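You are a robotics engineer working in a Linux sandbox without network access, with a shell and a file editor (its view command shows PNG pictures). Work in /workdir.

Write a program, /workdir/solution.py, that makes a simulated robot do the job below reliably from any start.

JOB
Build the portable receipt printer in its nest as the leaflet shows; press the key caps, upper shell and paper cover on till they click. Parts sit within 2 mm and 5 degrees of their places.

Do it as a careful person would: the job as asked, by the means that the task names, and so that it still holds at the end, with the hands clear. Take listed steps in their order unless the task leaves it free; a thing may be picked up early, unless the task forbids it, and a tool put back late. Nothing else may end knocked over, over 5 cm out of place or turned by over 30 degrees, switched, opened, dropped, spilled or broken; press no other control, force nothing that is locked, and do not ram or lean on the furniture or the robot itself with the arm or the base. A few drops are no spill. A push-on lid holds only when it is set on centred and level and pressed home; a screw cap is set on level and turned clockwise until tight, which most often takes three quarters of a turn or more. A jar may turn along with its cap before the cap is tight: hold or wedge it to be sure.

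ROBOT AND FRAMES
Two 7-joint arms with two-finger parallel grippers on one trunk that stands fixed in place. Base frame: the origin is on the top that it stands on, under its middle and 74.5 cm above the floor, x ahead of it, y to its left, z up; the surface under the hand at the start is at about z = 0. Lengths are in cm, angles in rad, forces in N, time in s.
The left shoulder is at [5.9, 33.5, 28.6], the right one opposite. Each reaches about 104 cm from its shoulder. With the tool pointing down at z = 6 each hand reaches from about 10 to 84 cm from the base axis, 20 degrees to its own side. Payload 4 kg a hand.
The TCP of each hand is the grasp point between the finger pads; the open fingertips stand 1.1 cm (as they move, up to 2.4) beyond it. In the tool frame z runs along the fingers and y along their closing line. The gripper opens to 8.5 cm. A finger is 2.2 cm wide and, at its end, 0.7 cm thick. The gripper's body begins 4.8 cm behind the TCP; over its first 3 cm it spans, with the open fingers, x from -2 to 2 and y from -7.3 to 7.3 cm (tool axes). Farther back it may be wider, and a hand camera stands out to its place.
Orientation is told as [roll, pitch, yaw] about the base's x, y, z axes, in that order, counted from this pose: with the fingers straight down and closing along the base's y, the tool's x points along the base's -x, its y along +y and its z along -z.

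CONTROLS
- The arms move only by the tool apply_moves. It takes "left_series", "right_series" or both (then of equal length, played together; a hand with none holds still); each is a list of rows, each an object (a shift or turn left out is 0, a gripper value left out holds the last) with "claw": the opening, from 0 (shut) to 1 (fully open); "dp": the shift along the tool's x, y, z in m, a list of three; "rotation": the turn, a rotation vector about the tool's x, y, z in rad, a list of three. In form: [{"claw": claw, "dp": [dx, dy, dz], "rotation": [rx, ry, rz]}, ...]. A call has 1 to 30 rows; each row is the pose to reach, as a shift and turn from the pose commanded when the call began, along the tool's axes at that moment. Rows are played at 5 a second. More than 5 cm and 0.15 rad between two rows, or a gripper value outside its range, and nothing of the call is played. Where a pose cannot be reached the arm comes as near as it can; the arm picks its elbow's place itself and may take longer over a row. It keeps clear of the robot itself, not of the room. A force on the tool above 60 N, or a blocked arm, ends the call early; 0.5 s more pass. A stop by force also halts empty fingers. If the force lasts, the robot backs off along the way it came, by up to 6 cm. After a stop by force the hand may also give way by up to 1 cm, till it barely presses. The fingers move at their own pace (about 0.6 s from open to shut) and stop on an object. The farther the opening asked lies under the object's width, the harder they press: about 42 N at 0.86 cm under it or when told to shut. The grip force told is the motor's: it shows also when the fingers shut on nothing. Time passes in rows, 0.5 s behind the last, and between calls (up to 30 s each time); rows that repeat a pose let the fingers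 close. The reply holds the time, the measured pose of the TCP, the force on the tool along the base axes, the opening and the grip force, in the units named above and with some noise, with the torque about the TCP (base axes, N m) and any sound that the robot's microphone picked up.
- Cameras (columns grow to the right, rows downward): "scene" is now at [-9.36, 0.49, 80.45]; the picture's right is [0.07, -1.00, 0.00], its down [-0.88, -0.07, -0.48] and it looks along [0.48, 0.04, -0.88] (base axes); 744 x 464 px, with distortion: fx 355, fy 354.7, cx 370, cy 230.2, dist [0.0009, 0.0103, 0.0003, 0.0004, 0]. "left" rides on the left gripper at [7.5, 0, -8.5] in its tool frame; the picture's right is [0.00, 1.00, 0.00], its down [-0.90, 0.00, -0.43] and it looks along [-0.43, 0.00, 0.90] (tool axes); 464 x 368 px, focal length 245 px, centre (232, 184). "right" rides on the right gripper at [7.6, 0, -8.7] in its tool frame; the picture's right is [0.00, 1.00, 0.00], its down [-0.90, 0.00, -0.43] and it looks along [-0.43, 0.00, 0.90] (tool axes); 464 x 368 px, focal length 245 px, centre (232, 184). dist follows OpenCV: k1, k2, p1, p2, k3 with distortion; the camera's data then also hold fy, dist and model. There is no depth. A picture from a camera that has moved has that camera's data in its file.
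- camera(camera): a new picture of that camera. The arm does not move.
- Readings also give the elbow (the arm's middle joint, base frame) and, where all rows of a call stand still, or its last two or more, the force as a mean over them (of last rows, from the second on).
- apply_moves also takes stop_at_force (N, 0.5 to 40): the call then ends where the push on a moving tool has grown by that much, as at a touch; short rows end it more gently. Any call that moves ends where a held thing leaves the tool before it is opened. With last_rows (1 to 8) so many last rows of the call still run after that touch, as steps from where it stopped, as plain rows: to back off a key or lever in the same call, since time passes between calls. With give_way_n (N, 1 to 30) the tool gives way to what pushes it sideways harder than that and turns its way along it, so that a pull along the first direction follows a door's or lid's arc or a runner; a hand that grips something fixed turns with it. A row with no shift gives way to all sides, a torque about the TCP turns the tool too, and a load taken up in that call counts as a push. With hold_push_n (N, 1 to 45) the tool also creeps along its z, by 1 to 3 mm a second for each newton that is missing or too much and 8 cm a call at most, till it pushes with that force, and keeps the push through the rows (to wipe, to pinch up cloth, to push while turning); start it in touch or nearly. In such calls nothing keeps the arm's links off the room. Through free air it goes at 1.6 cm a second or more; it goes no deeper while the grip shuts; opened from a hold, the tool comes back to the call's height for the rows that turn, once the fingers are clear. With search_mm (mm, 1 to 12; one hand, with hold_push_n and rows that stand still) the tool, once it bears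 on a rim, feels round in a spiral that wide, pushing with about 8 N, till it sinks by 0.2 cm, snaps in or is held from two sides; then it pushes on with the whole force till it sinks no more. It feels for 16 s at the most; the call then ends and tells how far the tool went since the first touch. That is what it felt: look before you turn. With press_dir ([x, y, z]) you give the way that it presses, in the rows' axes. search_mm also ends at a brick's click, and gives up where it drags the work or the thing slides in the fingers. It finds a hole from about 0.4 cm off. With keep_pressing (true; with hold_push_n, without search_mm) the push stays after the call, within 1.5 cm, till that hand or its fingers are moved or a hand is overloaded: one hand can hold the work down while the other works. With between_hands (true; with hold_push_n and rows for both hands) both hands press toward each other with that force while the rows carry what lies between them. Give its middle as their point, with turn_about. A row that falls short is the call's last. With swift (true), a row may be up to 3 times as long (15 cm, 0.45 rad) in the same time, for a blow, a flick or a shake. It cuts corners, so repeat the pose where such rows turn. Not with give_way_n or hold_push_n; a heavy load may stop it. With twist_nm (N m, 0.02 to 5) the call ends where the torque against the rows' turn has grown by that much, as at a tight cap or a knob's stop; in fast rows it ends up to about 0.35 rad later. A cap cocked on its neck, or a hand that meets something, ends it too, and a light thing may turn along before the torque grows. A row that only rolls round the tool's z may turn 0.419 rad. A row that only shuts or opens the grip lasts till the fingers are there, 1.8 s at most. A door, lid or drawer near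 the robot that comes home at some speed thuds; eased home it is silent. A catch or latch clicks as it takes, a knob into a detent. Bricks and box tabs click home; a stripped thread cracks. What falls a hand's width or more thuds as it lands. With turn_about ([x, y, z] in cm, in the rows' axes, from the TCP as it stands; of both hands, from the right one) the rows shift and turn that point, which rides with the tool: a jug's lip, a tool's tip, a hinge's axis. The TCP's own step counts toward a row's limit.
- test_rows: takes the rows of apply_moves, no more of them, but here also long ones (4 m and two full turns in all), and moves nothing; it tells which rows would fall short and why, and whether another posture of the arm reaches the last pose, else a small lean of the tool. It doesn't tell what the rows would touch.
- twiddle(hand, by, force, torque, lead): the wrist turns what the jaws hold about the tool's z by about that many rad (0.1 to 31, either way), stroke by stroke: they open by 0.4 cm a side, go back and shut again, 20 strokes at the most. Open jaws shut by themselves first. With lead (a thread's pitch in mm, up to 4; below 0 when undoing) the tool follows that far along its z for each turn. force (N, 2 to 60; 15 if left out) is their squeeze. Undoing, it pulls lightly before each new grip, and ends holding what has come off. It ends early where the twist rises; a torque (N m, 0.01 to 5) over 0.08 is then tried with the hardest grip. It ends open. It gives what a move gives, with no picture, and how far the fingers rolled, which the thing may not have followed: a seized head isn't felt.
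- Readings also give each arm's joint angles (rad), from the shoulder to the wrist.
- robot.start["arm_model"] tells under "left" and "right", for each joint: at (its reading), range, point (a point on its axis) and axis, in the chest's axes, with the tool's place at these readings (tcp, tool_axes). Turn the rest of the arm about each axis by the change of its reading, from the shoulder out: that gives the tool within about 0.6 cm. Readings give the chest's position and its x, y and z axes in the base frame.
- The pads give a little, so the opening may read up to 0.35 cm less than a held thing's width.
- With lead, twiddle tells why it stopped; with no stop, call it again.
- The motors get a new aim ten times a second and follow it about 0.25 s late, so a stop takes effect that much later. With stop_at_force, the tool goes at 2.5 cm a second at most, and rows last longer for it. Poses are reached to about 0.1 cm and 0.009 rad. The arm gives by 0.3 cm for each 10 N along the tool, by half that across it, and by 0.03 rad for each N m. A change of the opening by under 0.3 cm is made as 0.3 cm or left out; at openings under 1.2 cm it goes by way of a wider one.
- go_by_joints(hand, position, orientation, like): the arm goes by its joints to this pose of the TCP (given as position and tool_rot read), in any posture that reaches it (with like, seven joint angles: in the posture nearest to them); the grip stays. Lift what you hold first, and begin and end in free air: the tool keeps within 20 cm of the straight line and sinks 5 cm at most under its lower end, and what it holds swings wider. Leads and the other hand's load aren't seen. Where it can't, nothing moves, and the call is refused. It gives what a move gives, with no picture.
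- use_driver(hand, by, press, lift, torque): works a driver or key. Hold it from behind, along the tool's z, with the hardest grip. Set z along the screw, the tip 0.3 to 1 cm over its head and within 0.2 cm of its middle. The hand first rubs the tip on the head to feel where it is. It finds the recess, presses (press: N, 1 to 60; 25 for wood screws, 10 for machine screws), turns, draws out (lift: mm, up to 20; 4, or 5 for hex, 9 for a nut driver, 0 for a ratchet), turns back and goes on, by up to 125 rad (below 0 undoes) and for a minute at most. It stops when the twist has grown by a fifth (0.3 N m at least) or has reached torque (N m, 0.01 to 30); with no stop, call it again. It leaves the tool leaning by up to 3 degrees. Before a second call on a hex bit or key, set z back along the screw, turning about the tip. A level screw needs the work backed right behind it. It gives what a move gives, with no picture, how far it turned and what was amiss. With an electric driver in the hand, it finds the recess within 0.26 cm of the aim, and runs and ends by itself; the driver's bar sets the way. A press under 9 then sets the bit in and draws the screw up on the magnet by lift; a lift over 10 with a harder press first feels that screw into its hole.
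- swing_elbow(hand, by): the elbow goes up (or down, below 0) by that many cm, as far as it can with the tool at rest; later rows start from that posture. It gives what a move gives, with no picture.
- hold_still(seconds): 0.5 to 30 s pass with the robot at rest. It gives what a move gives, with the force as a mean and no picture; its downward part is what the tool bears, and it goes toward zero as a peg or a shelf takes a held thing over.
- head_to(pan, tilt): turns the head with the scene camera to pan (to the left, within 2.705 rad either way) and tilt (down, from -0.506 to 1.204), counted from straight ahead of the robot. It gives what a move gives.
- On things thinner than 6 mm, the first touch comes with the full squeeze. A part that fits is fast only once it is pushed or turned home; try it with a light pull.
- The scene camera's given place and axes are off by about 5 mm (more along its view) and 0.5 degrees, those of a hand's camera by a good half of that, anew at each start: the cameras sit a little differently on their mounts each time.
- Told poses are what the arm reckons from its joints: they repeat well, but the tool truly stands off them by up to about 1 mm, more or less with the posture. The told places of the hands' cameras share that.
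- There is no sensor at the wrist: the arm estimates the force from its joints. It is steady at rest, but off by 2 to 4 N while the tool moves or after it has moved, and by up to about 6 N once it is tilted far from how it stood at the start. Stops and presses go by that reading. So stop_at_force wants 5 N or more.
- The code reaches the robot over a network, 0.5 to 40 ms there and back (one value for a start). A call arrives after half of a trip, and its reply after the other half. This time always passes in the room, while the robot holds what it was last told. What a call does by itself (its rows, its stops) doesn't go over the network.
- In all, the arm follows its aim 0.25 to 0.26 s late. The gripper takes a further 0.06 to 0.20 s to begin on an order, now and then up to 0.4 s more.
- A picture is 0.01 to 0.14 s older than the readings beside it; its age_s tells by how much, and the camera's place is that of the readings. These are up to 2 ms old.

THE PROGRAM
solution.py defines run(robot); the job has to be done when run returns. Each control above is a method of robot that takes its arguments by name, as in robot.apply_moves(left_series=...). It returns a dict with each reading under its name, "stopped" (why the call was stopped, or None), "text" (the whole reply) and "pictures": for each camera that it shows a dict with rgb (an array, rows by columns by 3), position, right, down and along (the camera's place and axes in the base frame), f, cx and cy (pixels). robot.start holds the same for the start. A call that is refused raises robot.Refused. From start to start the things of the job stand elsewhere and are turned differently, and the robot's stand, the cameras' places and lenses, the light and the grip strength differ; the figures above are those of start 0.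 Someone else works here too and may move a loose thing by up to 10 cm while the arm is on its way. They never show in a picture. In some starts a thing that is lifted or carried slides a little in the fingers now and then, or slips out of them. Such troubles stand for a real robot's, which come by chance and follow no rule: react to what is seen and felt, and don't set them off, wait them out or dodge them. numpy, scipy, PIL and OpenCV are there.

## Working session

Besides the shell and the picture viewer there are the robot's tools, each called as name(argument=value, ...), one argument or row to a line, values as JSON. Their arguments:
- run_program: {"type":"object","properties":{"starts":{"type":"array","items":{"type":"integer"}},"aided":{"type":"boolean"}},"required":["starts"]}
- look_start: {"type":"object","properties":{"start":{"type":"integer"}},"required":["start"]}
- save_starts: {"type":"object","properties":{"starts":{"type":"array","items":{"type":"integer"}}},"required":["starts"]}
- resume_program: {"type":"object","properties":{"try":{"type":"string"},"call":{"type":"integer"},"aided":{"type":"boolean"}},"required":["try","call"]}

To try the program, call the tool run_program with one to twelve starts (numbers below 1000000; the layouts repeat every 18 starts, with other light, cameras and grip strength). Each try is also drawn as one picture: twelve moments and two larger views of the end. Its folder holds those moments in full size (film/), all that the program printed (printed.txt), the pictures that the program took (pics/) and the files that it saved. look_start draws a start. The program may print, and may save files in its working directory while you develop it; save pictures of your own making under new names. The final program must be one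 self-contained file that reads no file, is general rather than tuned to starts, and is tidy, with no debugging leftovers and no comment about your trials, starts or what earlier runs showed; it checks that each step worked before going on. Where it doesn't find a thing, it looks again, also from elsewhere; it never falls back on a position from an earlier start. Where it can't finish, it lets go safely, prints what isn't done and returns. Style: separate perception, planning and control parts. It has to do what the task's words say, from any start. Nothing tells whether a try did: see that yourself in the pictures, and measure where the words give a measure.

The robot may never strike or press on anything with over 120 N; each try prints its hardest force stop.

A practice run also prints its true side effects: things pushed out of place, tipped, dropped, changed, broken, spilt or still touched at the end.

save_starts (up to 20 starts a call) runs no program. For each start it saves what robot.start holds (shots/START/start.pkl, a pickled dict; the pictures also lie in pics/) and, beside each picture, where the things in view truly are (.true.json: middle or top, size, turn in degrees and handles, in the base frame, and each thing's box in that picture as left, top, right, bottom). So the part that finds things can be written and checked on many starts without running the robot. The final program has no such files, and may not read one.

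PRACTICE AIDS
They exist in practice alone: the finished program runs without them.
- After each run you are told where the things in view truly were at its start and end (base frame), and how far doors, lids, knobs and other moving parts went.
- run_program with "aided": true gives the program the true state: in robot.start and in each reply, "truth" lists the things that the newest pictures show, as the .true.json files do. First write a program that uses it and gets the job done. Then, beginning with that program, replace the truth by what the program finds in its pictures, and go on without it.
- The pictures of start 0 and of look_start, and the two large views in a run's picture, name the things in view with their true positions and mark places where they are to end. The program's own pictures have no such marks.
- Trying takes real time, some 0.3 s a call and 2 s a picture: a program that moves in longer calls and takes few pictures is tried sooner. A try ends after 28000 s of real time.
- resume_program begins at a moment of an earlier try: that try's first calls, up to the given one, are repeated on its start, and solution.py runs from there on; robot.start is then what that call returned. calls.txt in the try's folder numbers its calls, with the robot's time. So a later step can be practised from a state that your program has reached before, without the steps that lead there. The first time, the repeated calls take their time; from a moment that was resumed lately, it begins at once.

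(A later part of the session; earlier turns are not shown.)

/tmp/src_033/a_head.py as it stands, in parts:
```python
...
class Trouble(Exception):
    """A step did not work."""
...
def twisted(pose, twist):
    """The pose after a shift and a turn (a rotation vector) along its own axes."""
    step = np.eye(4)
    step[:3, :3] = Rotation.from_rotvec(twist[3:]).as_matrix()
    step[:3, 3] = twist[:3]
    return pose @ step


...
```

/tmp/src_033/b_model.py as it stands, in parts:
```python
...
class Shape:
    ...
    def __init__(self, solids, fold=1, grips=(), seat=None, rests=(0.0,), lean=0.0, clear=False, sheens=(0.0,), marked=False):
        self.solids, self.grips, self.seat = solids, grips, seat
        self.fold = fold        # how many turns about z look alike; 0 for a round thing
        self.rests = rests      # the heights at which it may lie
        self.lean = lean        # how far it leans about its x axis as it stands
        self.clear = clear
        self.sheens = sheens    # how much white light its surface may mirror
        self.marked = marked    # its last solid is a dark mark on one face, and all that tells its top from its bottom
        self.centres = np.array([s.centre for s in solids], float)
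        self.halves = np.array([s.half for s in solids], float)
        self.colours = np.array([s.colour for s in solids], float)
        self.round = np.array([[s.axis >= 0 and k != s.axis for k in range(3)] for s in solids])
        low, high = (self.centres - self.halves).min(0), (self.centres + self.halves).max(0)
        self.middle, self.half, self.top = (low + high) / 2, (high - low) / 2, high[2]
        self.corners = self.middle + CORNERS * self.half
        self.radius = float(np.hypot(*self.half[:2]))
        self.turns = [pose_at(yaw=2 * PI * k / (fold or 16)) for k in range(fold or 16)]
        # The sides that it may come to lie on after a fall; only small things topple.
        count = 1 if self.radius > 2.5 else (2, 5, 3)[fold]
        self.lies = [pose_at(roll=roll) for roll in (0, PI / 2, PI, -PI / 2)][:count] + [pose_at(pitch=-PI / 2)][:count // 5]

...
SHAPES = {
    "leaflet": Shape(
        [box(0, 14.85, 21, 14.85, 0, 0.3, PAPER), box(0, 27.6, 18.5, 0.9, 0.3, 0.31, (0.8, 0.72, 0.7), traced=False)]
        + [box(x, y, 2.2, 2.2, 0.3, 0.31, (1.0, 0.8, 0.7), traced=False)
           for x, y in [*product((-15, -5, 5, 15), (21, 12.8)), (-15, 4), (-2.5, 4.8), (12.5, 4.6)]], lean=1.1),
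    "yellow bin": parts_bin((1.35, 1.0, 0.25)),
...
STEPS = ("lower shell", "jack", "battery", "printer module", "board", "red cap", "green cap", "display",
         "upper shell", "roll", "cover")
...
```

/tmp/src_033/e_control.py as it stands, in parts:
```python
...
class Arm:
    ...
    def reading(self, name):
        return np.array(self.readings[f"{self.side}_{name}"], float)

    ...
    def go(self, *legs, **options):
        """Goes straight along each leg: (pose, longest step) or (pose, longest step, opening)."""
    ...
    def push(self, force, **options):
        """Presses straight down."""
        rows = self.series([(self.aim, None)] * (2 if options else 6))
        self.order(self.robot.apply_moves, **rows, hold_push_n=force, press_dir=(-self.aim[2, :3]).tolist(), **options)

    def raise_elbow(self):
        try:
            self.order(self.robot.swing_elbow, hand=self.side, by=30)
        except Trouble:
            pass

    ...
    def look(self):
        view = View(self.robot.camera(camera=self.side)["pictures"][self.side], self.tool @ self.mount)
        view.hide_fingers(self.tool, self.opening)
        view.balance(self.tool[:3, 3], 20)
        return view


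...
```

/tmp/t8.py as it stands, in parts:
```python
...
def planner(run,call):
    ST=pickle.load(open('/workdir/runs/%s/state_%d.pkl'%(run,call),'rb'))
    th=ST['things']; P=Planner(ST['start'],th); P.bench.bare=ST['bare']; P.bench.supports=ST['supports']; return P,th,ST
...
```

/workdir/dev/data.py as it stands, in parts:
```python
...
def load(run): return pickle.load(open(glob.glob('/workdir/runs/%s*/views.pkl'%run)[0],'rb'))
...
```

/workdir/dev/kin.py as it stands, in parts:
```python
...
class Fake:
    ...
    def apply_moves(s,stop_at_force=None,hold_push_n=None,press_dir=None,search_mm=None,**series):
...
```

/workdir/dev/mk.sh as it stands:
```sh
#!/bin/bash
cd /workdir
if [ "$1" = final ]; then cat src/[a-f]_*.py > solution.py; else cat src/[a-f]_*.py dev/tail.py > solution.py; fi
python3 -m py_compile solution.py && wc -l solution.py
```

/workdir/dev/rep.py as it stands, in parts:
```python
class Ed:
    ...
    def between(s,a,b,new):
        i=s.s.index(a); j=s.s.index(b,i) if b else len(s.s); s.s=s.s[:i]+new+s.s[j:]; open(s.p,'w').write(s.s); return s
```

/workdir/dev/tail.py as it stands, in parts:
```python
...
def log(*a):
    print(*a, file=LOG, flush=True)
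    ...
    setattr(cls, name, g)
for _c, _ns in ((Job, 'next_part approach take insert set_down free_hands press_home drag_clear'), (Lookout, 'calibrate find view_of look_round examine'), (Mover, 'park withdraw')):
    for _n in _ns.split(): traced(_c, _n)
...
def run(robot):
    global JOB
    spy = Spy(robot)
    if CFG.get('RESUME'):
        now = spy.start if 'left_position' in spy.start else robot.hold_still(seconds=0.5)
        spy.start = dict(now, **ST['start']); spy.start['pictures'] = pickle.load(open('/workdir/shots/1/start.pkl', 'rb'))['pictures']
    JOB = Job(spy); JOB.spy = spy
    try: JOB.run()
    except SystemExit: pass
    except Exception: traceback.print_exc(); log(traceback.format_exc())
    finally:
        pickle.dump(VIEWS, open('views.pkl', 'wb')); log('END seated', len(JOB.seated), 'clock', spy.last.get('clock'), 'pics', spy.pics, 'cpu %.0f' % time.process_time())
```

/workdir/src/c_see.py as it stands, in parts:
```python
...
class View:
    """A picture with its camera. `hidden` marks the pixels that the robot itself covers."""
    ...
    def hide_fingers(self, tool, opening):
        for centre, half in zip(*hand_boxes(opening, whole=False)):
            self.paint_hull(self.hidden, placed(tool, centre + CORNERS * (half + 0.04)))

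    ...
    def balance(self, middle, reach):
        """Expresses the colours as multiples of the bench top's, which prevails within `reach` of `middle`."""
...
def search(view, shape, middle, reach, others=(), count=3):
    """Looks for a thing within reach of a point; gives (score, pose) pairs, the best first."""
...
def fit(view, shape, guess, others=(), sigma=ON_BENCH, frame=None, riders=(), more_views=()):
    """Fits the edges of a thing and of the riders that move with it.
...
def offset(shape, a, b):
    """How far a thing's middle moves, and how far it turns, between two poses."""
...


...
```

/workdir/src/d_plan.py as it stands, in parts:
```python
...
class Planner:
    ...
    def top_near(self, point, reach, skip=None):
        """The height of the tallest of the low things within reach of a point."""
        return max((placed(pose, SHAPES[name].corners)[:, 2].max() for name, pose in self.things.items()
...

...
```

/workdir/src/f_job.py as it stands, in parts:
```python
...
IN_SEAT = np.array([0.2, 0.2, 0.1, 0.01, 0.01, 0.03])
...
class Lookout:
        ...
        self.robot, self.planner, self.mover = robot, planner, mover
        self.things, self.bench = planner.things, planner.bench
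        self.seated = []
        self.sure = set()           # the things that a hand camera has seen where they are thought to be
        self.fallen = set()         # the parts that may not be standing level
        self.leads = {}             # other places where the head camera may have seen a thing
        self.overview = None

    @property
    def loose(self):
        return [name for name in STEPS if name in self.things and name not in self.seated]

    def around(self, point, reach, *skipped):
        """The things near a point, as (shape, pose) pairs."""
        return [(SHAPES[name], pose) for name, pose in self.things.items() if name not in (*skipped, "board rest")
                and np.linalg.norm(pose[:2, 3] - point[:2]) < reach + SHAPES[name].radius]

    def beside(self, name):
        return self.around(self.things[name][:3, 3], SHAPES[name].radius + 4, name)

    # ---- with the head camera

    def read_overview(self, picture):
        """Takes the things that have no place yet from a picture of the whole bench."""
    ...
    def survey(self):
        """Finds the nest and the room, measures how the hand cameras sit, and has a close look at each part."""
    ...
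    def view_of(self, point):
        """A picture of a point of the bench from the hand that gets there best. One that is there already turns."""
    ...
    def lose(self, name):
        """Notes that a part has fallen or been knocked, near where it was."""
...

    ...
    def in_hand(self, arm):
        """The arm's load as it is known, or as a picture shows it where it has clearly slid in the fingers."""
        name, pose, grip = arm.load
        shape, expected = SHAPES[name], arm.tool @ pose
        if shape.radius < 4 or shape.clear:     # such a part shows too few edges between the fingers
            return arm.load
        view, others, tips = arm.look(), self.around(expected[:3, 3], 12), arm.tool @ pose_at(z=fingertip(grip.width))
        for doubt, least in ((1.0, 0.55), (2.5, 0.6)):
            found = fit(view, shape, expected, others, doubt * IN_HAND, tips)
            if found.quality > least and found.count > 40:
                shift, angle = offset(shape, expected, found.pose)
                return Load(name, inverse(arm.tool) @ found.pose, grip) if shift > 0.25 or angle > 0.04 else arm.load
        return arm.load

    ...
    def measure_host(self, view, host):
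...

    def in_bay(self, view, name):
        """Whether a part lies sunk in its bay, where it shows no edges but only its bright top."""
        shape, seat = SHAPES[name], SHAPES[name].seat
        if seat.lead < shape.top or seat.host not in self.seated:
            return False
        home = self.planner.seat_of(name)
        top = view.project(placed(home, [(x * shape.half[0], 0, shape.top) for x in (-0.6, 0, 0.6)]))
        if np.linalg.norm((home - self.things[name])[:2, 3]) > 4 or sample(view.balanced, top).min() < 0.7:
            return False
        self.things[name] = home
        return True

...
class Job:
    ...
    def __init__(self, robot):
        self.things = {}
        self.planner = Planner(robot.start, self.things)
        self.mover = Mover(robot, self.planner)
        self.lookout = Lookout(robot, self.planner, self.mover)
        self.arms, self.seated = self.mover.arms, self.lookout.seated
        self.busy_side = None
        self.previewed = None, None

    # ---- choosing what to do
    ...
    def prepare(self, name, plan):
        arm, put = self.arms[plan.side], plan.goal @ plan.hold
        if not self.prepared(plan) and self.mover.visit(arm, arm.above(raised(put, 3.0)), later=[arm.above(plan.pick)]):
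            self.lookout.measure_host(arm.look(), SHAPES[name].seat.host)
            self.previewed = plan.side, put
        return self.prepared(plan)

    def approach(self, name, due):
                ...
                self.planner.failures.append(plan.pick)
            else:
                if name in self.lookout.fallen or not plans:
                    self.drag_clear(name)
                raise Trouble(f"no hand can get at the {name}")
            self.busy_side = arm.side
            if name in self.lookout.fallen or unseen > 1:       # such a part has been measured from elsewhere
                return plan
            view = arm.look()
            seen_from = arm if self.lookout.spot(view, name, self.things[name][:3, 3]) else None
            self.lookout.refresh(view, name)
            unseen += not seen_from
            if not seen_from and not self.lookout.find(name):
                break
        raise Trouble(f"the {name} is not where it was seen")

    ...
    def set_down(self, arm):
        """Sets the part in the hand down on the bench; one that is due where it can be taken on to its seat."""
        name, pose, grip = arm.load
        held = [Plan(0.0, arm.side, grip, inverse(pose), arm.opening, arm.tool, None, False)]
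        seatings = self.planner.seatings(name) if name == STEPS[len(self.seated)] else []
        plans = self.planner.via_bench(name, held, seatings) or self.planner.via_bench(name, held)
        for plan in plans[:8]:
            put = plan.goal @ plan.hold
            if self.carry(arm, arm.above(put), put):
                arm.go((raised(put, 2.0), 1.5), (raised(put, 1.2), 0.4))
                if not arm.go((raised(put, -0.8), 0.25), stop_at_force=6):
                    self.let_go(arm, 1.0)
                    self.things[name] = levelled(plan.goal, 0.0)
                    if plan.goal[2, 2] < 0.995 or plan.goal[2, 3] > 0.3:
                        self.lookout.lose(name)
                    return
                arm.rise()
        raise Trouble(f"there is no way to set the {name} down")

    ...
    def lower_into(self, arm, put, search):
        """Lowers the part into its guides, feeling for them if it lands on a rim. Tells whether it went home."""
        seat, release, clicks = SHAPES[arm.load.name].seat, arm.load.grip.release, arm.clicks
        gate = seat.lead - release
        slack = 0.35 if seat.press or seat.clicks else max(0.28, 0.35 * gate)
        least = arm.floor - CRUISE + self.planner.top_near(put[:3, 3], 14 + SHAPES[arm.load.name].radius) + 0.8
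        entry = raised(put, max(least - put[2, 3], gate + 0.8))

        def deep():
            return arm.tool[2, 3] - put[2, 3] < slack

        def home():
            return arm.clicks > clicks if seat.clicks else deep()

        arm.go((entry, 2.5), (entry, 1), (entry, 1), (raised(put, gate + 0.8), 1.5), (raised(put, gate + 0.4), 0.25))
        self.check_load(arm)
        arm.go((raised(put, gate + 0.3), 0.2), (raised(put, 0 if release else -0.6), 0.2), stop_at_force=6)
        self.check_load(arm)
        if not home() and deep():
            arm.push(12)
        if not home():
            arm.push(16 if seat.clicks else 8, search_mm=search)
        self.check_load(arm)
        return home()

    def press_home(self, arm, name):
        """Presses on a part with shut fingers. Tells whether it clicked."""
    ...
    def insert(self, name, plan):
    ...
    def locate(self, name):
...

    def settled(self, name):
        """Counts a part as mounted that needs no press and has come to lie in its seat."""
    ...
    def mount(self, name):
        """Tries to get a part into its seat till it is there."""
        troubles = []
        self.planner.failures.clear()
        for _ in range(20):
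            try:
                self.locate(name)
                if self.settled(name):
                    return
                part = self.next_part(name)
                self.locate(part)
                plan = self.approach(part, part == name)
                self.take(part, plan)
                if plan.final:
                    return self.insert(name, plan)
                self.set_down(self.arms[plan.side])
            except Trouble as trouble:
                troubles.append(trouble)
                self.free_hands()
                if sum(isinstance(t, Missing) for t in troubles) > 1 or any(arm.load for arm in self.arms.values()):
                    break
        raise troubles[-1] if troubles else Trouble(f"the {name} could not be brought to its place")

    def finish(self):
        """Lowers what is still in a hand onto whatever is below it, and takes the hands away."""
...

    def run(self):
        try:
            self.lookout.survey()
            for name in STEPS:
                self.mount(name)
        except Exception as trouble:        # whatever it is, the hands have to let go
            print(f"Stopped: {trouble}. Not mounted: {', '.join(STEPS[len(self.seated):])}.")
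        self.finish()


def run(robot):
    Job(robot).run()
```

```bash
cd /workdir && python3 - <<'EOF'
import glob,re,collections
import numpy as np
R=collections.defaultdict(list)
for f in sorted(glob.glob('runs/0[23][0-9]_*/log.txt')):
    part=None; L=open(f).read().splitlines()
    if '035_start313' in f: L=L[:[i for i,l in enumerate(L) if '[183]' in l or '[184]' in l][0]]
    srch=''
    for l in L:
        m=re.match(r'insert (.*?) (left|right)',l)
        if m: part=m.group(1)
        if 'searc=' in l: srch=re.search(r'searc=(\d)',l).group(1)+' F'+re.search(r'F (\[[^]]*\])',l).group(1)+' '+l.split('first touch:')[-1][:30]
        m=re.match(r'\s+lowered (\w+) \[([^]]*)\]',l)
        if m:
            v=[float(x) for x in m.group(2).split()]
            R[part].append((m.group(1)=='True',v,srch,f[5:18])); srch=''
for p,r in R.items():
    z=np.array([x[1][2] for x in r]); print(p,len(r),'median z %.2f'%np.median(z), 'searches',sum(bool(x[2]) for x in r))
    for x in r:
        if not x[0] or (abs(x[1][2]-np.median(z))>0.22) or (x[2] and p not in('cover','red cap','green cap')): print('    ',x)
EOF
```

```text
lower shell 89 median z -0.02 searches 1
     (True, [-0.05, -0.07, 0.04], '3 F[0.8, -0.1, 6.5]  [0.03, -0.09, -0.04]', '035_start314/')
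jack 87 median z 0.02 searches 3
     (True, [-0.16, -0.17, -0.03], '3 F[-1.9, -1.8, 1.2]  [-0.25, 0.25, -0.42]', '022_start174/')
     (True, [0.32, 0.38, 0.03], '3 F[1.5, 0.7, 0.4]  [0.32, -0.44, -0.79]', '023_start167/')
     (True, [0.01, -0.1, 0.05], '3 F[-2.1, 0.4, 1.1]  [-0.08, 0.04, -0.42]', '035_start312/')
battery 95 median z -0.02 searches 13
     (False, [-0.17, 0.01, -0.55], '3 F[1.7, 2.9, 0.3]  [-0.08, -0.16, 0.03]', '024_start194/')
     (False, [-0.13, -0.11, -0.54], '6 F[0.6, 0.8, 0.3]  [-0.12, -0.12, 0.03]', '024_start194/')
     (True, [-0.08, -0.03, -0.02], '3 F[-0.6, 0.7, 3.1]  [-0.03, -0.12, 0.03]', '025_start10/l')
     (True, [-0.01, -0.06, -0.02], '3 F[-0.5, -1.1, -0.2]  [0.03, -0.02, 0.0]', '025_start3/lo')
     (False, [-0.15, 0.01, -0.5], '3 F[-1.1, -0.2, 0.7]  [0.0, -0.17, 0.05]', '026_start6/lo')
     (False, [0.07, -0.1, -0.46], '6 F[-0.1, -2.6, 0.0]  [-0.12, 0.04, 0.01]', '026_start6/lo')
     (True, [-0.2, -0.13, 0.01], '3 F[1.1, -1.2, -1.2]  [-0.13, -0.1, -0.4]', '026_start6/lo')
     (True, [0.02, -0.0, -0.27], '', '031_start205/')
     (False, [0.11, -0.09, -0.57], '3 F[-5.0, -12.7, 5.8]  [-0.15, 0.1, 0.04]', '031_start207/')
     (False, [0.07, -0.1, -0.47], '6 F[0.4, -2.1, 9.3]  [-0.1, 0.06, -0.04]', '031_start207/')
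     (False, [-0.15, -0.04, -0.44], '3 F[-3.5, -2.1, 5.7]  [-0.03, -0.14, 0.0]', '031_start208/')
     (False, [-0.07, -0.23, -0.43], '6 F[7.6, -4.2, 7.5]  [-0.21, -0.05, 0.0]', '031_start208/')
     (False, [-0.04, -0.02, -0.41], '3 F[0.1, -2.7, 5.9]  [-0.06, -0.03, 0.0]', '035_start313/')
     (False, [0.02, 0.22, -0.42], '6 F[-10.7, 9.3, 5.4]  [0.13, -0.19, 0.02]', '035_start313/')
printer module 86 median z -0.02 searches 4
     (False, [0.1, -0.07, -0.28], '3 F[-2.4, -2.7, 6.8]  [0.05, 0.14, 0.0]', '022_start165/')
     (False, [0.24, 0.04, -0.29], '3 F[-2.4, 3.2, 9.1]  [0.23, -0.03, 0.0]', '022_start165/')
     (False, [0.3, 0.04, -0.68], '3 F[1.9, -0.5, 0.4]  [0.3, 0.03, -0.48]', '031_start212/')
     (True, [0.13, 0.24, -0.52], '6 F[3.0, -2.1, 6.9]  [0.13, -0.19, -0.59]', '031_start212/')
     (True, [0.0, -0.02, -0.28], '', '032_start218/')
board 83 median z -0.08 searches 1
     (True, [-0.03, -0.01, -0.23], '3 F[-7.2, 2.0, 9.3]  [-0.04, 0.07, -0.12]', '032_start216/')
red cap 101 median z 0.07 searches 24
     (False, [0.05, 0.43, -0.25], '3 F[-1.2, 2.0, 4.9]  [0.33, -0.08, 0.02]', '025_start2/lo')
     (False, [-0.35, 0.48, 0.11], '6 F[4.3, -1.5, 5.3]  [0.38, -0.45, -0.34]', '025_start2/lo')
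     (False, [0.08, 0.43, -0.19], '3 F[-2.6, 0.3, 5.8]  [0.33, -0.03, 0.02]', '025_start2/lo')
     (False, [0.36, -0.18, 0.13], '6 F[-1.2, 3.6, 5.5]  [-0.25, 0.26, -0.32]', '025_start2/lo')
     (False, [-0.09, 0.06, -0.13], '3 F[2.0, -0.3, 8.6]  [-0.04, -0.26, 0.01]', '025_start2/lo')
     (False, [-0.05, 1.02, 0.1], '6 F[-2.6, 4.2, 6.6]  [0.92, -0.18, -0.21]', '025_start2/lo')
     (False, [0.1, 0.45, -0.18], '3 F[-0.4, 1.2, 5.8]  [0.35, 0.0, 0.02]', '025_start2/lo')
     (False, [0.11, 0.51, 0.14], '6 F[7.9, -3.1, 8.3]  [0.45, -0.02, -0.33]', '025_start2/lo')
     (False, [-0.22, -0.02, -0.18], '3 F[0.7, -0.4, 5.6]  [-0.11, -0.35, 0.01]', '025_start2/lo')
     (False, [0.74, 0.29, -0.16], '6 F[-2.4, -0.9, 6.5]  [0.2, 0.57, 0.01]', '025_start2/lo')
     (False, [-0.19, 0.02, -0.16], '3 F[2.4, 0.6, 7.5]  [-0.04, -0.3, 0.01]', '025_start2/lo')
     (False, [0.22, 1.73, 0.09], '6 F[-1.8, -0.1, 4.7]  [1.64, 0.12, -0.21]', '025_start2/lo')
     (False, [0.06, 0.45, -0.24], '3 F[0.4, 3.1, 6.5]  [0.34, -0.05, 0.02]', '025_start2/lo')
     (False, [0.85, 0.63, -0.07], '6 F[-3.6, -3.1, 6.2]  [0.53, 0.72, -0.14]', '025_start2/lo')
     (False, [0.11, 0.42, -0.03], '3 F[-0.1, 2.5, 6.2]  [0.35, 0.01, 0.02]', '025_start2/lo')
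     (False, [0.08, 0.66, 0.22], '6 F[-0.2, -6.7, 9.9]  [0.61, 0.06, -0.23]', '025_start2/lo')
     (False, [0.06, 0.37, -0.04], '3 F[-0.4, 0.4, 5.8]  [0.3, -0.05, 0.01]', '025_start2/lo')
     (False, [0.63, -0.15, 0.45], '6 F[1.6, -1.8, 8.7]  [-0.21, 0.51, -0.34]', '025_start2/lo')
     (False, [-0.1, 0.34, -0.06], '3 F[-1.5, 1.1, 8.4]  [0.31, -0.05, 0.01]', '025_start9/lo')
     (False, [-0.17, 0.42, -0.06], '3 F[-1.9, 2.8, 7.3]  [0.31, -0.07, 0.01]', '025_start9/lo')
     (False, [-0.54, 0.47, 0.29], '6 F[-1.9, 1.3, 8.3]  [0.39, -0.44, -0.34]', '025_start9/lo')
green cap 78 median z 0.08 searches 0
display 77 median z -0.03 searches 4
     (False, [0.14, -0.03, -0.32], '3 F[3.5, 0.9, 10.2]  [0.05, -0.06, -0.02]', '023_start169/')
     (False, [0.14, -0.08, -0.31], '3 F[2.1, -4.5, 11.4]  [0.07, 0.01, -0.01]', '023_start169/')
     (True, [-0.32, -0.09, -0.08], '3 F[0.1, -1.1, 1.5]  [-0.24, 0.15, 0.05]', '031_start208/')
     (True, [0.03, -0.13, -0.27], '3 F[-0.4, -2.6, 7.5]  [0.01, 0.11, 0.0]', '035_start323/')
upper shell 73 median z -0.17 searches 3
     (True, [0.06, 0.05, -0.33], '3 F[0.0, -1.0, 1.2]  [-0.39, -0.04, -0.38]', '025_start167/')
     (True, [0.03, 0.25, -0.14], '3 F[1.6, 0.2, 1.8]  [-0.11, 0.23, -0.26]', '025_start188/')
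     (True, [0.05, 0.01, -0.18], '3 F[4.2, 2.0, 0.0]  [0.08, 0.07, -0.4]', '031_start203/')
roll 68 median z 0.02 searches 0
     (True, [0.1, 0.01, -0.27], '', '022_start165/')
cover 103 median z -0.03 searches 73
     (False, [-0.06, -0.09, -0.39], '3 F[1.4, -4.4, 8.7]  [-0.01, 0.13, -0.17]', '022_start178/')
     (False, [0.0, -0.36, -0.6], '3 F[2.0, 0.3, 7.3]  [0.03, -0.35, -0.02]', '026_start11/l')
     (False, [0.73, 0.11, -0.6], '6 F[-0.5, -4.2, 8.5]  [-0.69, 0.07, -0.01]', '026_start11/l')
     (False, [-0.06, -0.31, -0.62], '3 F[2.7, 1.9, 9.2]  [0.08, -0.37, -0.02]', '026_start11/l')
     (False, [0.65, 0.18, -0.58], '6 F[0.7, -3.8, 8.1]  [-0.63, 0.13, -0.03]', '026_start11/l')
     (False, [-0.45, 0.01, -0.6], '3 F[-0.2, 3.2, 5.9]  [0.41, -0.04, -0.01]', '026_start11/l')
     (False, [0.32, 0.51, -0.54], '6 F[-5.4, -4.6, 5.4]  [-0.38, 0.44, 0.0]', '026_start11/l')
     (False, [-0.38, 0.03, -0.62], '3 F[-1.4, 2.3, 4.4]  [0.34, 0.01, -0.02]', '026_start11/l')
     (False, [0.63, 0.18, -0.6], '6 F[0.9, -4.1, 8.7]  [-0.63, 0.1, -0.01]', '026_start11/l')
     (False, [-0.06, -0.41, -0.59], '3 F[2.9, -0.5, 8.1]  [0.05, -0.41, -0.01]', '026_start11/l')
     (False, [0.11, 0.17, -0.56], '6 F[-2.2, -2.1, 7.2]  [-0.05, 0.12, -0.04]', '026_start11/l')
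     (False, [-0.35, 0.01, -0.6], '3 F[-2.6, 2.3, 7.8]  [0.34, -0.02, -0.01]', '026_start11/l')
     (False, [-0.22, 0.71, -0.56], '6 F[-3.3, 1.0, 7.4]  [0.18, 0.62, -0.02]', '026_start11/l')
     (False, [-0.41, 0.0, -0.61], '3 F[-2.1, 2.1, 6.6]  [0.39, -0.06, -0.01]', '026_start11/l')
     (False, [0.58, 0.29, -0.59], '6 F[-1.4, -3.6, 7.3]  [-0.59, 0.23, -0.02]', '026_start11/l')
     (False, [-0.16, -0.32, -0.6], '3 F[1.9, 0.7, 7.8]  [0.15, -0.34, -0.02]', '026_start11/l')
     (False, [0.34, 0.42, -0.58], '6 F[-3.1, -2.8, 6.9]  [-0.34, 0.33, -0.02]', '026_start11/l')
     (False, [0.37, -0.09, -0.6], '3 F[-0.7, 2.4, 7.3]  [0.31, 0.05, -0.02]', '026_start3/lo')
     (False, [0.06, -0.67, -0.59], '6 F[-4.4, 1.9, 7.9]  [0.06, 0.61, 0.0]', '026_start3/lo')
     (False, [0.03, 0.33, -0.58], '3 F[0.5, 0.7, 6.8]  [-0.03, -0.38, -0.03]', '026_start3/lo')
     (False, [-0.63, -0.28, -0.58], '6 F[-1.9, -4.0, 4.4]  [-0.65, 0.16, -0.01]', '026_start3/lo')
     (False, [0.01, 0.29, -0.58], '3 F[1.5, -0.9, 6.3]  [-0.05, -0.31, -0.02]', '026_start3/lo')
     (False, [-0.63, -0.13, -0.57], '6 F[-1.4, -5.8, 2.5]  [-0.68, 0.15, -0.02]', '026_start3/lo')
     (False, [0.42, 0.0, -0.57], '3 F[-1.0, 2.5, 6.1]  [0.37, -0.01, -0.01]', '026_start3/lo')
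     (False, [-0.29, -0.55, -0.62], '6 F[-13.5, -5.7, 9.9]  [-0.29, 0.53, 0.03]', '026_start3/lo')
     (False, [-0.42, 0.08, -0.56], '3 F[0.2, 3.6, 6.0]  [0.34, 0.06, -0.02]', '026_start3/lo')
     (False, [-0.1, 0.66, -0.57], '6 F[-6.3, -3.2, 4.9]  [0.02, 0.66, -0.02]', '026_start3/lo')
     (False, [-0.36, 0.18, -0.59], '3 F[-1.4, -0.1, 4.3]  [0.29, 0.14, -0.02]', '026_start3/lo')
     (False, [0.62, 0.13, -0.56], '6 F[-1.8, -6.2, 7.0]  [-0.62, 0.09, -0.02]', '026_start3/lo')
     (False, [-0.33, 0.06, -0.6], '3 F[-6.0, 0.0, 6.1]  [0.27, 0.13, -0.01]', '026_start3/lo')
     (False, [-0.26, 0.56, -0.61], '6 F[-3.8, -2.2, 5.5]  [0.23, 0.63, 0.0]', '026_start3/lo')
     (False, [-0.43, 0.06, -0.59], '3 F[-2.6, 1.2, 7.6]  [0.34, 0.05, -0.03]', '026_start3/lo')
     (False, [-0.14, 0.64, -0.58], '6 F[-4.0, -0.3, 7.0]  [0.16, 0.63, -0.01]', '026_start3/lo')
     (False, [-0.41, 0.13, -0.58], '3 F[-3.8, 1.4, 5.0]  [0.33, 0.1, -0.02]', '026_start3/lo')
     (False, [-0.34, 0.03, -0.52], '3 F[1.2, -0.6, 7.2]  [-0.36, -0.05, -0.07]', '026_start6/lo')
     (False, [0.13, -0.04, -0.58], '3 F[1.1, 4.7, 7.5]  [0.06, 0.0, -0.01]', '032_start220/')
     (False, [-0.0, -0.15, -0.53], '3 F[-0.1, 1.1, 6.9]  [0.0, 0.16, -0.02]', '035_start322/')
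```

```bash
cd /workdir && cat > solution.py <<'EOF'
import numpy as np
def show(tag, r, full=False):
    print(tag, r['clock'], r['right_position'], r['right_tool_rot'], 'F', r['right_wrist_force'], 'M', r['right_moment'], 'o', r['right_opening'], r['stopped'])
    if full: print('   TEXT', [l for l in r['text'].splitlines() if not l.startswith(('left_','right_','clock','chest','head'))])
def run(robot):
    still=[{'dp':[0,0,0]}]
    show('start', robot.start)
    r=robot.apply_moves(right_series=still*2, hold_push_n=8, search_mm=6); show('search', r, True)
    r=robot.apply_moves(right_series=still*3); show('still', r, True)
    r=robot.apply_moves(right_series=still*6, give_way_n=1); show('giveway', r, True)
    r=robot.apply_moves(right_series=still*6, give_way_n=1); show('giveway', r, True)
    r=robot.apply_moves(right_series=still*3); show('still', r)
    for k in range(4):
        r=robot.apply_moves(right_series=[{'dp':[0,0,-0.003]},{'dp':[0,0,-0.006]}]); show('up', r)
    r=robot.camera(camera='right'); print([(t['name'],t['centre'],t['yaw'],t.get('tilt')) for t in r['truth'] if 'jack' in t['name'] or 'lower' in t['name'] or 'batt' in t['name']])
EOF
```

```text
(no output)
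```

resume_program(
  try="035_start313",
  call=179,
  aided=true,
)

```text
start 313: the program ran to its end; ended at 385 s after 10 calls; force stops 0; side effects: mp battery is still touched; picture: runs/036_start313/film.png
truly, at the start (base frame, cm): grey lower shell middle [34.5, 19.7, 1.4], turned -119.0 degrees; blue battery pack middle [52.2, 19.8, 1.0], turned 43.0 degrees; charging jack middle [35.8, -1.0, 0.6], turned -108.0 degrees; yellow-labelled printer module middle [45.9, 30.7, 1.6], turned 142.0 degrees; green control board middle [42.0, 7.1, 1.9], turned -133.0 degrees; display module middle [10.5, 2.7, 0.6], turned -133.0 degrees; white paper roll middle [4.8, 8.5, 1.5], turned 133.0 degrees; green key cap middle [14.4, -12.8, 0.6], turned 156.0 degrees; red key cap middle [30.1, -0.9, 0.6], turned -135.0 degrees; orange upper shell middle [-12.7, -7.4, 1.3], turned 64.0 degrees; smoked paper cover middle [15.8, -5.0, 0.6], turned -45.0 degrees; leaflet middle [42.0, -16.4, 13.3], turned -136.0 degrees; yellow parts bin middle [84.0, 19.2, 3.8], turned -135.0 degrees
truly, at the end (base frame, cm): grey lower shell middle [23.2, 6.5, 2.2], turned -135.0 degrees; blue battery pack middle [22.1, 8.0, 3.9], turned 43.0 degrees; charging jack middle [18.9, 10.7, 1.6], turned 135.0 degrees; yellow-labelled printer module middle [45.9, 30.7, 1.6], turned 142.0 degrees; green control board middle [42.0, 7.1, 1.9], turned -133.0 degrees; display module middle [10.5, 2.7, 0.6], turned -133.0 degrees; white paper roll middle [4.8, 8.5, 1.5], turned 133.0 degrees; green key cap middle [14.4, -12.8, 0.6], turned 156.0 degrees; red key cap middle [30.1, -0.9, 0.6], turned -135.0 degrees; orange upper shell middle [-12.7, -7.4, 1.3],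 turned 64.0 degrees; smoked paper cover middle [15.8, -5.0, 0.6], turned -45.0 degrees; roll cradle middle [4.1, -12.6, 0.6], turned -135.0 degrees; leaflet middle [42.0, -16.4, 13.3], turned -136.0 degrees
start 358.6 [21.73, 8.16, 4.74] [0.0, -0.004, -2.353] F [0.8, -0.9, 1.0] M [0.1, 0.05, -0.04] o 3.66 stopped in row 8 (right hand): the force on the tool changed by as much as was asked; the commanded pose now lies on the row's line, as far along as the tool got
search 375.8 [21.75, 8.08, 4.69] [-0.002, -0.005, -2.384] F [-6.2, -1.5, 5.3] M [0.03, 0.2, 0.46] o 3.74 None
   TEXT ["right joints allow a turn about the tool's z of: [3.316, -4.538]", 'the right tool went since the first touch: [0.03, -0.1, -0.04]']
still 376.9 [21.76, 8.09, 4.69] [-0.002, -0.005, -2.384] F [-6.1, -1.5, 5.3] M [0.04, 0.2, 0.47] o 3.74 None
   TEXT ["right joints allow a turn about the tool's z of: [3.316, -4.538]"]
giveway 378.6 [21.76, 8.09, 4.69] [-0.002, -0.005, -2.384] F [-6.0, -1.5, 5.3] M [0.04, 0.21, 0.49] o 3.74 None
   TEXT ["right joints allow a turn about the tool's z of: [3.316, -4.538]"]
giveway 380.4 [21.76, 8.09, 4.69] [-0.002, -0.005, -2.384] F [-6.1, -1.4, 5.3] M [0.03, 0.19, 0.48] o 3.74 None
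   TEXT ["right joints allow a turn about the tool's z of: [3.316, -4.538]"]
still 381.5 [21.76, 8.09, 4.69] [-0.002, -0.005, -2.384] F [-6.1, -1.4, 5.4] M [0.03, 0.21, 0.47] o 3.74 None
up 382.4 [21.78, 8.09, 4.75] [-0.004, -0.007, -2.384] F [-4.4, 1.5, -4.0] M [0.04, 0.36, 0.48] o 3.74 None
up 383.4 [21.91, 8.27, 5.45] [-0.004, -0.004, -2.396] F [-3.3, 2.3, -3.6] M [0.17, 0.21, 0.21] o 3.74 None
up 384.3 [21.97, 8.24, 6.03] [-0.004, -0.002, -2.396] F [-3.6, 1.9, -3.8] M [0.28, -0.04, 0.14] o 3.74 None
up 385.2 [22.19, 8.05, 6.66] [0.004, -0.002, -2.405] F [-0.4, -0.6, -3.3] M [-0.02, -0.12, -0.01] o 3.74 None
[('grey lower shell', [23.2, 6.5, 2.2], -135.0, 0), ('blue battery pack', [22.1, 8.0, 3.9], 43.0, 0), ('charging jack', [18.9, 10.7, 1.6], 135.0, 0)]
```

```bash
cd /workdir && cat > solution.py <<'EOF'
import numpy as np
from scipy.spatial.transform import Rotation as R
def show(tag, r, full=False):
    print(tag, r['clock'], r['right_position'], r['right_tool_rot'], 'F', r['right_wrist_force'], 'M', r['right_moment'], 'o', r['right_opening'], r['stopped'] or '', r['text'].partition('first touch')[2][:24])
def rot(r): return R.from_euler('xyz', r['right_tool_rot']).as_matrix() @ np.diag([-1,1,-1.])
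def run(robot):
    still=[{'dp':[0,0,0]}]
    for trial in range(4):
        r=robot.apply_moves(right_series=still*2, hold_push_n=8, search_mm=(3,6,3,6)[trial]); show('search', r, True)
        for k in range(4):
            F=np.array(r['right_wrist_force'])*[1,1,0]; M=np.array(r['right_moment'])*[0,0,1]
            r=robot.apply_moves(right_series=[{'dp':(rot(r).T@F*0.04/100).tolist(),'rotation':(rot(r).T@M*0.035).tolist()}]); show('  relax', r)
    for k in range(2):
        r=robot.apply_moves(right_series=[{'dp':[0,0,-0.004]},{'dp':[0,0,-0.008]},{'dp':[0,0,-0.012]}]); show('up', r)
    r=robot.camera(camera='right'); print([(t['name'],t['centre'],t['yaw'],t.get('tilt')) for t in r['truth'] if 'jack' in t['name'] or 'lower' in t['name'] or 'batt' in t['name']])
EOF
```

```text
(no output)
```

resume_program(
  try="035_start313",
  call=179,
  aided=true,
)

```text
start 313: the program ran to its end; ended at 430 s after 23 calls; force stops 0; side effects: mp battery is still touched; picture: runs/037_start313/film.png
truly, at the start (base frame, cm): grey lower shell middle [34.5, 19.7, 1.4], turned -119.0 degrees; blue battery pack middle [52.2, 19.8, 1.0], turned 43.0 degrees; charging jack middle [35.8, -1.0, 0.6], turned -108.0 degrees; yellow-labelled printer module middle [45.9, 30.7, 1.6], turned 142.0 degrees; green control board middle [42.0, 7.1, 1.9], turned -133.0 degrees; display module middle [10.5, 2.7, 0.6], turned -133.0 degrees; white paper roll middle [4.8, 8.5, 1.5], turned 133.0 degrees; green key cap middle [14.4, -12.8, 0.6], turned 156.0 degrees; red key cap middle [30.1, -0.9, 0.6], turned -135.0 degrees; orange upper shell middle [-12.7, -7.4, 1.3], turned 64.0 degrees; smoked paper cover middle [15.8, -5.0, 0.6], turned -45.0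 degrees; leaflet middle [42.0, -16.4, 13.3], turned -136.0 degrees; yellow parts bin middle [84.0, 19.2, 3.8], turned -135.0 degrees
truly, at the end (base frame, cm): grey lower shell middle [23.2, 6.4, 2.2], turned -135.0 degrees; blue battery pack middle [21.7, 7.9, 4.0], turned 44.0 degrees; charging jack middle [18.9, 10.7, 1.6], turned 135.0 degrees; yellow-labelled printer module middle [45.9, 30.7, 1.6], turned 142.0 degrees; green control board middle [42.0, 7.1, 1.9], turned -133.0 degrees; display module middle [10.5, 2.7, 0.6], turned -133.0 degrees; white paper roll middle [4.8, 8.5, 1.5], turned 133.0 degrees; green key cap middle [14.4, -12.8, 0.6], turned 156.0 degrees; red key cap middle [30.1, -0.9, 0.6], turned -135.0 degrees; orange upper shell middle [-12.7, -7.4, 1.3], turned 64.0 degrees; smoked paper cover middle [15.8, -5.0, 0.6], turned -45.0 degrees; roll cradle middle [4.1, -12.6, 0.6], turned -135.0 degrees; leaflet middle [42.0, -16.4, 13.3], turned -136.0 degrees
03, 0.13] o 3.66  
  relax 377.2 [21.74, 8.11, 4.73] [-0.003, -0.012, -2.362] F [-0.1, -0.9, 7.1] M [0.15, -0.04, 0.09] o 3.66  
  relax 378.0 [21.75, 8.11, 4.72] [-0.003, -0.01, -2.363] F [1.1, -0.4, 6.6] M [0.12, -0.02, 0.08] o 3.66  
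  relax 378.7 [21.79, 8.09, 4.74] [-0.005, -0.01, -2.362] F [-0.4, 0.3, 6.6] M [0.15, -0.02, 0.12] o 3.66  
search 395.4 [21.84, 8.16, 4.65] [0.0, -0.047, -2.387] F [-7.5, -8.8, 8.2] M [-0.19, 0.06, 0.45] o 3.74  : [0.01, 0.07, -0.07]
ch
  relax 396.1 [21.84, 8.14, 4.65] [-0.003, -0.044, -2.384] F [-3.5, -4.3, 5.6] M [-0.22, 0.1, 0.13] o 3.74  
  relax 396.9 [21.83, 8.14, 4.65] [0.0, -0.04, -2.382] F [-1.2, -2.2, 3.7] M [-0.16, 0.09, 0.02] o 3.74  
  relax 397.6 [21.82, 8.13, 4.66] [0.0, -0.038, -2.382] F [-0.2, -0.3, 2.7] M [-0.17, 0.06, 0.04] o 3.74  
  relax 398.3 [21.82, 8.13, 4.66] [0.0, -0.038, -2.382] F [-0.2, -0.4, 2.8] M [-0.17, 0.05, 0.03] o 3.74  
search 405.0 [21.55, 8.07, 4.66] [0.005, -0.03, -2.37] F [1.6, -0.3, -0.3] M [-0.08, 0.06, 0.13] o 3.74 stopped in row 2 (right hand): it sank and bears again, or is held from two sides; the commanded pose is now the measured one : [-0.22, -0.03, 0.02]
c
  relax 405.7 [21.55, 8.07, 4.67] [0.005, -0.03, -2.37] F [1.7, -0.3, -0.6] M [-0.07, 0.05, 0.12] o 3.74  
  relax 406.4 [21.64, 8.1, 4.67] [0.004, -0.031, -2.362] F [0.4, 0.3, -0.9] M [-0.07, -0.06, 0.0] o 3.74  
  relax 407.1 [21.65, 8.09, 4.67] [0.004, -0.031, -2.362] F [0.4, 0.5, -1.0] M [-0.06, -0.05, -0.01] o 3.74  
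  relax 407.9 [21.66, 8.09, 4.67] [0.003, -0.03, -2.361] F [0.5, 0.4, -1.1] M [-0.05, -0.05, -0.01] o 3.74  
search 425.0 [21.73, 8.08, 4.65] [0.002, -0.028, -2.38] F [1.1, -0.3, 5.9] M [-0.07, 0.08, 0.52] o 3.66  : [0.0, -0.09, -0.01]
ch
  relax 425.7 [21.73, 8.08, 4.64] [0.0, -0.03, -2.379] F [0.6, 1.3, 6.3] M [-0.13, 0.13, 0.14] o 3.66  
  relax 426.6 [21.73, 8.08, 4.64] [0.002, -0.03, -2.377] F [-0.7, -0.3, 6.8] M [-0.16, 0.19, 0.02] o 3.66  
  relax 427.3 [21.74, 8.09, 4.64] [0.002, -0.03, -2.377] F [-0.5, -0.5, 7.0] M [-0.15, 0.19, 0.05] o 3.66  
  relax 428.0 [21.73, 8.08, 4.64] [0.0, -0.03, -2.37] F [0.5, 0.4, 6.8] M [-0.03, 0.2, 0.02] o 3.66  
up 429.1 [21.7, 7.91, 5.5] [0.001, -0.03, -2.368] F [0.4, -1.2, -3.3] M [0.05, 0.05, -0.02] o 3.66  
up 430.3 [21.75, 7.97, 6.64] [0.001, -0.028, -2.368] F [-0.4, 0.0, -3.2] M [0.12, -0.21, -0.14] o 3.66  
[('grey lower shell', [23.2, 6.4, 2.2], -135.0, 0), ('blue battery pack', [21.7, 7.9, 4.0], 44.0, 0), ('charging jack', [18.9, 10.7, 1.6], 135.0, 0)]
```

```bash
cd /workdir && bash dev/mk.sh final >/dev/null && cp solution.py /tmp/sol_mod.py && cat > /tmp/rv.py <<'EOF'
import sys,pickle,glob,collections
sys.path.insert(0,'/tmp')
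import numpy as np, sol_mod as S
R=collections.defaultdict(list)
for f in sorted(glob.glob('/workdir/runs/03[35]_*/views.pkl')):
    V=pickle.load(open(f,'rb'))
    for k,v in enumerate(V):
        if not v['fits'] or v['fits'][0][0]!='nest' or v['load'] or not v['seated']: continue
        if len(v['fits'])>1 and v['fits'][1][0]==v['step']: continue
        if '313' in f and k>50: continue
        view=S.View(v['pic'], v['tool']@v['mount']); view.hide_fingers(v['tool'],v['opening']); view.balance(v['tool'][:3,3],20)
        T=v['things']
        for n in v['seated']:
            sh=S.SHAPES[n]; others=[(S.SHAPES[m],T[m]) for m in ['nest',*v['seated']] if m!=n]
            fi=S.fit(view,sh,T[n],others,S.IN_SEAT)
            R[n].append((fi.count, fi.quality*(fi.count+4)/max(fi.count,1), S.offset(sh,T[n],fi.pose)[0], v['step'], f[14:26], k))
pickle.dump(R,open('/tmp/rv.pkl','wb'))
for n,r in R.items():
    for step in S.STEPS:
        a=np.array([x[:3] for x in r if x[3]==step])
        if len(a): print('%-15s at %-15s N%3d count %s share %s shift max %.2f'%(n,step,len(a),np.percentile(a[:,0],[0,50]).astype(int),np.percentile(a[a[:,0]>=8,1],[0,10,50]).round(2) if (a[:,0]>=8).any() else '-',a[:,2].max()))
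print([x for x in R['jack'] if '313' in x[4]])
EOF
time python3 /tmp/rv.py
```

```text
lower shell     at jack            N 24 count [137 142] share [0.78 0.79 0.85] shift max 0.15
lower shell     at battery         N 25 count [171 174] share [0.69 0.72 0.83] shift max 0.14
lower shell     at printer module  N 25 count [106 154] share [0.69 0.72 0.79] shift max 0.16
lower shell     at board           N 21 count [114 126] share [0.64 0.74 0.81] shift max 0.13
lower shell     at red cap         N 26 count [66 85] share [0.56 0.6  0.73] shift max 0.19
lower shell     at green cap       N 24 count [68 81] share [0.48 0.65 0.7 ] shift max 0.23
lower shell     at display         N 24 count [74 93] share [0.67 0.68 0.76] shift max 0.21
lower shell     at upper shell     N 23 count [64 94] share [0.61 0.64 0.74] shift max 0.18
lower shell     at roll            N 45 count [ 0 14] share [0.57 0.64 0.86] shift max 0.15
lower shell     at cover           N 23 count [ 0 14] share [0.64 0.74 0.86] shift max 0.14
jack            at battery         N 25 count [14 15] share [0.21 0.79 0.86] shift max 0.24
jack            at printer module  N 25 count [14 14] share [0.57 0.7  0.88] shift max 0.15
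jack            at board           N 21 count [14 14] share [0.64 0.71 0.71] shift max 0.12
jack            at red cap         N 26 count [12 13] share [0.73 0.74 0.85] shift max 0.14
jack            at green cap       N 24 count [12 13] share [0.69 0.73 0.85] shift max 0.12
jack            at display         N 24 count [7 7] share [0.64 0.64 0.69] shift max 0.18
jack            at upper shell     N 23 count [ 6 13] share [0.62 0.69 0.69] shift max 0.17
jack            at roll            N 45 count [0 0] share - shift max 0.00
jack            at cover           N 23 count [0 0] share - shift max 0.00
battery         at printer module  N 25 count [24 28] share [0.87 0.89 0.96] shift max 0.27
battery         at board           N 21 count [28 28] share [0.86 0.89 0.96] shift max 0.26
battery         at red cap         N 26 count [0 2] share - shift max 0.00
battery         at green cap       N 24 count [0 2] share - shift max 0.00
battery         at display         N 24 count [0 2] share - shift max 0.00
battery         at upper shell     N 23 count [0 1] share - shift max 0.00
battery         at roll            N 45 count [0 0] share - shift max 0.00
battery         at cover           N 23 count [0 0] share - shift max 0.00
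printer module  at board           N 21 count [50 50] share [0.71 0.75 0.88] shift max 0.19
printer module  at red cap         N 26 count [54 57] share [0.55 0.6  0.72] shift max 0.17
printer module  at green cap       N 24 count [53 60] share [0.57 0.61 0.73] shift max 0.23
printer module  at display         N 24 count [41 50] share [0.73 0.75 0.79] shift max 0.18
printer module  at upper shell     N 23 count [50 56] share [0.69 0.77 0.84] shift max 0.23
printer module  at roll            N 45 count [0 0] share - shift max 0.00
printer module  at cover           N 23 count [0 0] share [0.67 0.67 0.67] shift max 0.00
board           at red cap         N 26 count [117 119] share [0.82 0.85 0.87] shift max 0.26
board           at green cap       N 24 count [104 108] share [0.83 0.84 0.87] shift max 0.21
board           at display         N 24 count [ 99 104] share [0.8  0.82 0.85] shift max 0.24
board           at upper shell     N 23 count [78 84] share [0.69 0.75 0.88] shift max 0.22
board           at roll            N 45 count [0 0] share - shift max 0.00
board           at cover           N 23 count [0 0] share - shift max 0.00
red cap         at green cap       N 24 count [13 17] share [0.64 0.69 0.9 ] shift max 0.14
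red cap         at display         N 24 count [15 20] share [0.69 0.86 0.95] shift max 0.15
red cap         at upper shell     N 23 count [10 13] share [0.5  0.69 0.92] shift max 0.18
red cap         at roll            N 45 count [12 12] share [0.5  0.75 0.83] shift max 0.35
red cap         at cover           N 23 count [12 13] share [0.62 0.67 0.83] shift max 0.33
green cap       at display         N 24 count [16 20] share [0.8  0.86 0.95] shift max 0.15
green cap       at upper shell     N 23 count [12 15] share [0.38 0.42 0.85] shift max 0.18
green cap       at roll            N 45 count [12 12] share [0.57 0.64 0.85] shift max 0.24
green cap       at cover           N 23 count [ 7 12] share [0.62 0.67 0.89] shift max 0.35
display         at upper shell     N 23 count [13 17] share [0.62 0.73 0.94] shift max 0.13
display         at roll            N 45 count [0 3] share - shift max 0.33
display         at cover           N 23 count [0 3] share - shift max 0.52
upper shell     at roll            N 45 count [117 134] share [0.72 0.75 0.78] shift max 0.19
upper shell     at cover           N 23 count [114 136] share [0.72 0.76 0.8 ] shift max 0.27
roll            at cover           N 23 count [0 0] share - shift max 0.00
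[(15, np.float64(0.8), np.float64(0.07068096647455616), 'battery', '035_start313', 43), (14, np.float64(0.21428571428571427), np.float64(0.2351475846749076), 'battery', '035_start313', 46), (14, np.float64(0.21428571428571427), np.float64(0.214055644309113), 'battery', '035_start313', 50)]
real	2m19.588s
user	2m35.564s
sys	0m1.139s
```

```bash
cd /workdir && python3 - <<'EOF'
import sys
sys.path.insert(0,'dev')
from rep import Ed
c=Ed('e_control.py')
c('''    def raise_elbow(self):
''','''    def relax(self):
        """Yields to what pushes or twists the tool sideways, so that no friction lifts the work along with the hand."""
        for _ in range(4):
            force, torque = self.reading("wrist_force") * [1, 1, 0], self.reading("moment") * [0, 0, 1]
            if np.linalg.norm(force) < 2 and abs(torque[2]) < 0.15:
                break
            axes = self.aim[:3, :3]
            self.go((twisted(self.aim, np.r_[0.04 * force @ axes, 0.035 * torque @ axes]), 1.0))

    def raise_elbow(self):
''')
j=Ed('f_job.py')
j('''        seat, release, clicks = SHAPES[arm.load.name].seat, arm.load.grip.release, arm.clicks
        gate = seat.lead - release
''','''        shape, release, clicks = SHAPES[arm.load.name], arm.load.grip.release, arm.clicks
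        seat, gate = shape.seat, shape.seat.lead - release
''')
j('''self.planner.top_near(put[:3, 3], 14 + SHAPES[arm.load.name].radius) + 0.8''','''self.planner.top_near(put[:3, 3], 14 + shape.radius) + 0.8''')
j('''            arm.push(16 if seat.clicks else 8, search_mm=search)
''','''            arm.push(16 if seat.clicks else 8, search_mm=search)
            arm.relax()
            if shape.hides_in_hand:     # it may have slid unseen: below the rim of its guides is deep enough
                slack = max(slack, min(gate - 0.2, 0.65))
''')
j('''        if shape.radius < 4 or shape.clear:     # such a part shows too few edges between the fingers
''','''        if shape.hides_in_hand:
''')
j('''    @property
    def loose(self):
''','''    @property
    def due(self):
        """The parts that are not in their seats, in the order of the leaflet."""
        return [name for name in STEPS if name not in self.seated]

    @property
    def loose(self):
''')
j('''        return [name for name in STEPS if name in self.things and name not in self.seated]
''','''        return [name for name in self.due if name in self.things]
''')
j('''    def in_bay(self, view, name):
''','''    def is_gone(self, view, name):
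        """Whether a picture lacks the edges that a mounted part should show."""
        found = fit(view, SHAPES[name], self.things[name], self.beside(name), IN_SEAT)
        return found.count >= 8 and found.quality < 0.4 * found.count / (found.count + 4)

    def review(self, view):
        """Makes sure that the parts which only rest in the open printer are still in their seats."""
        for name in self.seated if "upper shell" not in self.seated else ():
            if not SHAPES[name].seat.clicks and self.is_gone(view, name):
                self.previewed = None
                if self.is_gone(self.view_of(self.things[name][:3, 3]) or view, name):
                    self.seated.remove(name)
                    self.lose(name)
                    raise Trouble(f"the {name} has left its place")

    def in_bay(self, view, name):
'''.replace("                self.previewed = None\n",""))
j('''            self.lookout.measure_host(arm.look(), SHAPES[name].seat.host)
''','''            view = arm.look()
            self.lookout.measure_host(view, SHAPES[name].seat.host)
            self.lookout.review(view)
''')
j('''if name == STEPS[len(self.seated)] else []''','''if name == self.lookout.due[0] else []''')
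j('''        """Tries to get a part into its seat till it is there."""''','''        """Tries to get a part into its seat till it is there, or till an earlier one has to be put back."""''')
j('''                self.locate(name)
                if self.settled(name):
                    return
''','''                if name != self.lookout.due[0]:
                    return
                self.locate(name)
                if self.settled(name):
                    return
''')
j.between('''    def run(self):
        try:
            self.lookout.survey()''','''

def run(robot):''','''    def run(self):
        try:
            self.lookout.survey()
            for _ in range(2 * len(STEPS)):
                if self.lookout.due:
                    self.mount(self.lookout.due[0])
        except Exception as trouble:        # whatever it is, the hands have to let go
            print(f"Stopped: {trouble}.")
        self.finish()
        if self.lookout.due:
            print(f"Not mounted: {', '.join(self.lookout.due)}.")
''')
m=Ed('b_model.py')
m('''        self.turns = [pose_at''','''        self.hides_in_hand = self.radius < 4 or clear       # it shows too few edges between the fingers to be measured
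        self.turns = [pose_at''')
EOF
diff -r /tmp/src_033 src | grep -c '^[<>]'; python3 - <<'EOF'
import re
s=open('/workdir/dev/tail.py').read()
s=s.replace("(Lookout, 'calibrate find view_of look_round examine')","(Lookout, 'calibrate find view_of look_round examine review')")
s=s.replace("    try: JOB.run()\n","    _fin = JOB.finish\n    def fin():\n        import sys\n        _fin()\n    try: JOB.run()\n") if False else s
open('/workdir/dev/tail.py','w').write(s)
EOF
ls runs/035_start313/*.pkl; grep -n "^  \[18[2-9]\]" runs/035_start313/log.txt | cut -c1-80
```

```text
94
runs/035_start313/state_117.pkl
runs/035_start313/state_135.pkl
runs/035_start313/state_156.pkl
runs/035_start313/views.pkl
345:  [182] 378.3 r n3  [22.44, 7.38, 12.59] yaw -2.37 F [0.6, -0.9, -2.9] o 3.6
347:  [184] 380.9 r n5  [35.27, 12.63, 9.86] yaw -2.35 F [-1.4, -1.6, -2.1] o 3.
348:  [185] 382.9 r n7  [35.2, 12.58, 4.47] yaw -2.35 F [1.0, -0.3, 0.7] o 3.66 
349:  [186] 384.6 r n8 stop_=6 [35.23, 12.62, 3.68] yaw -2.35 F [0.7, -1.0, 1.5]
350:  [187] 387.1 r n6  [35.28, 12.59, 8.99] yaw -2.35 F [0.5, -0.9, -0.2] o 8.5
353:  [189] 389.2 r n5  [21.7, 8.05, 10.49] yaw -2.35 F [0.6, -1.1, -0.5] o 8.51
```

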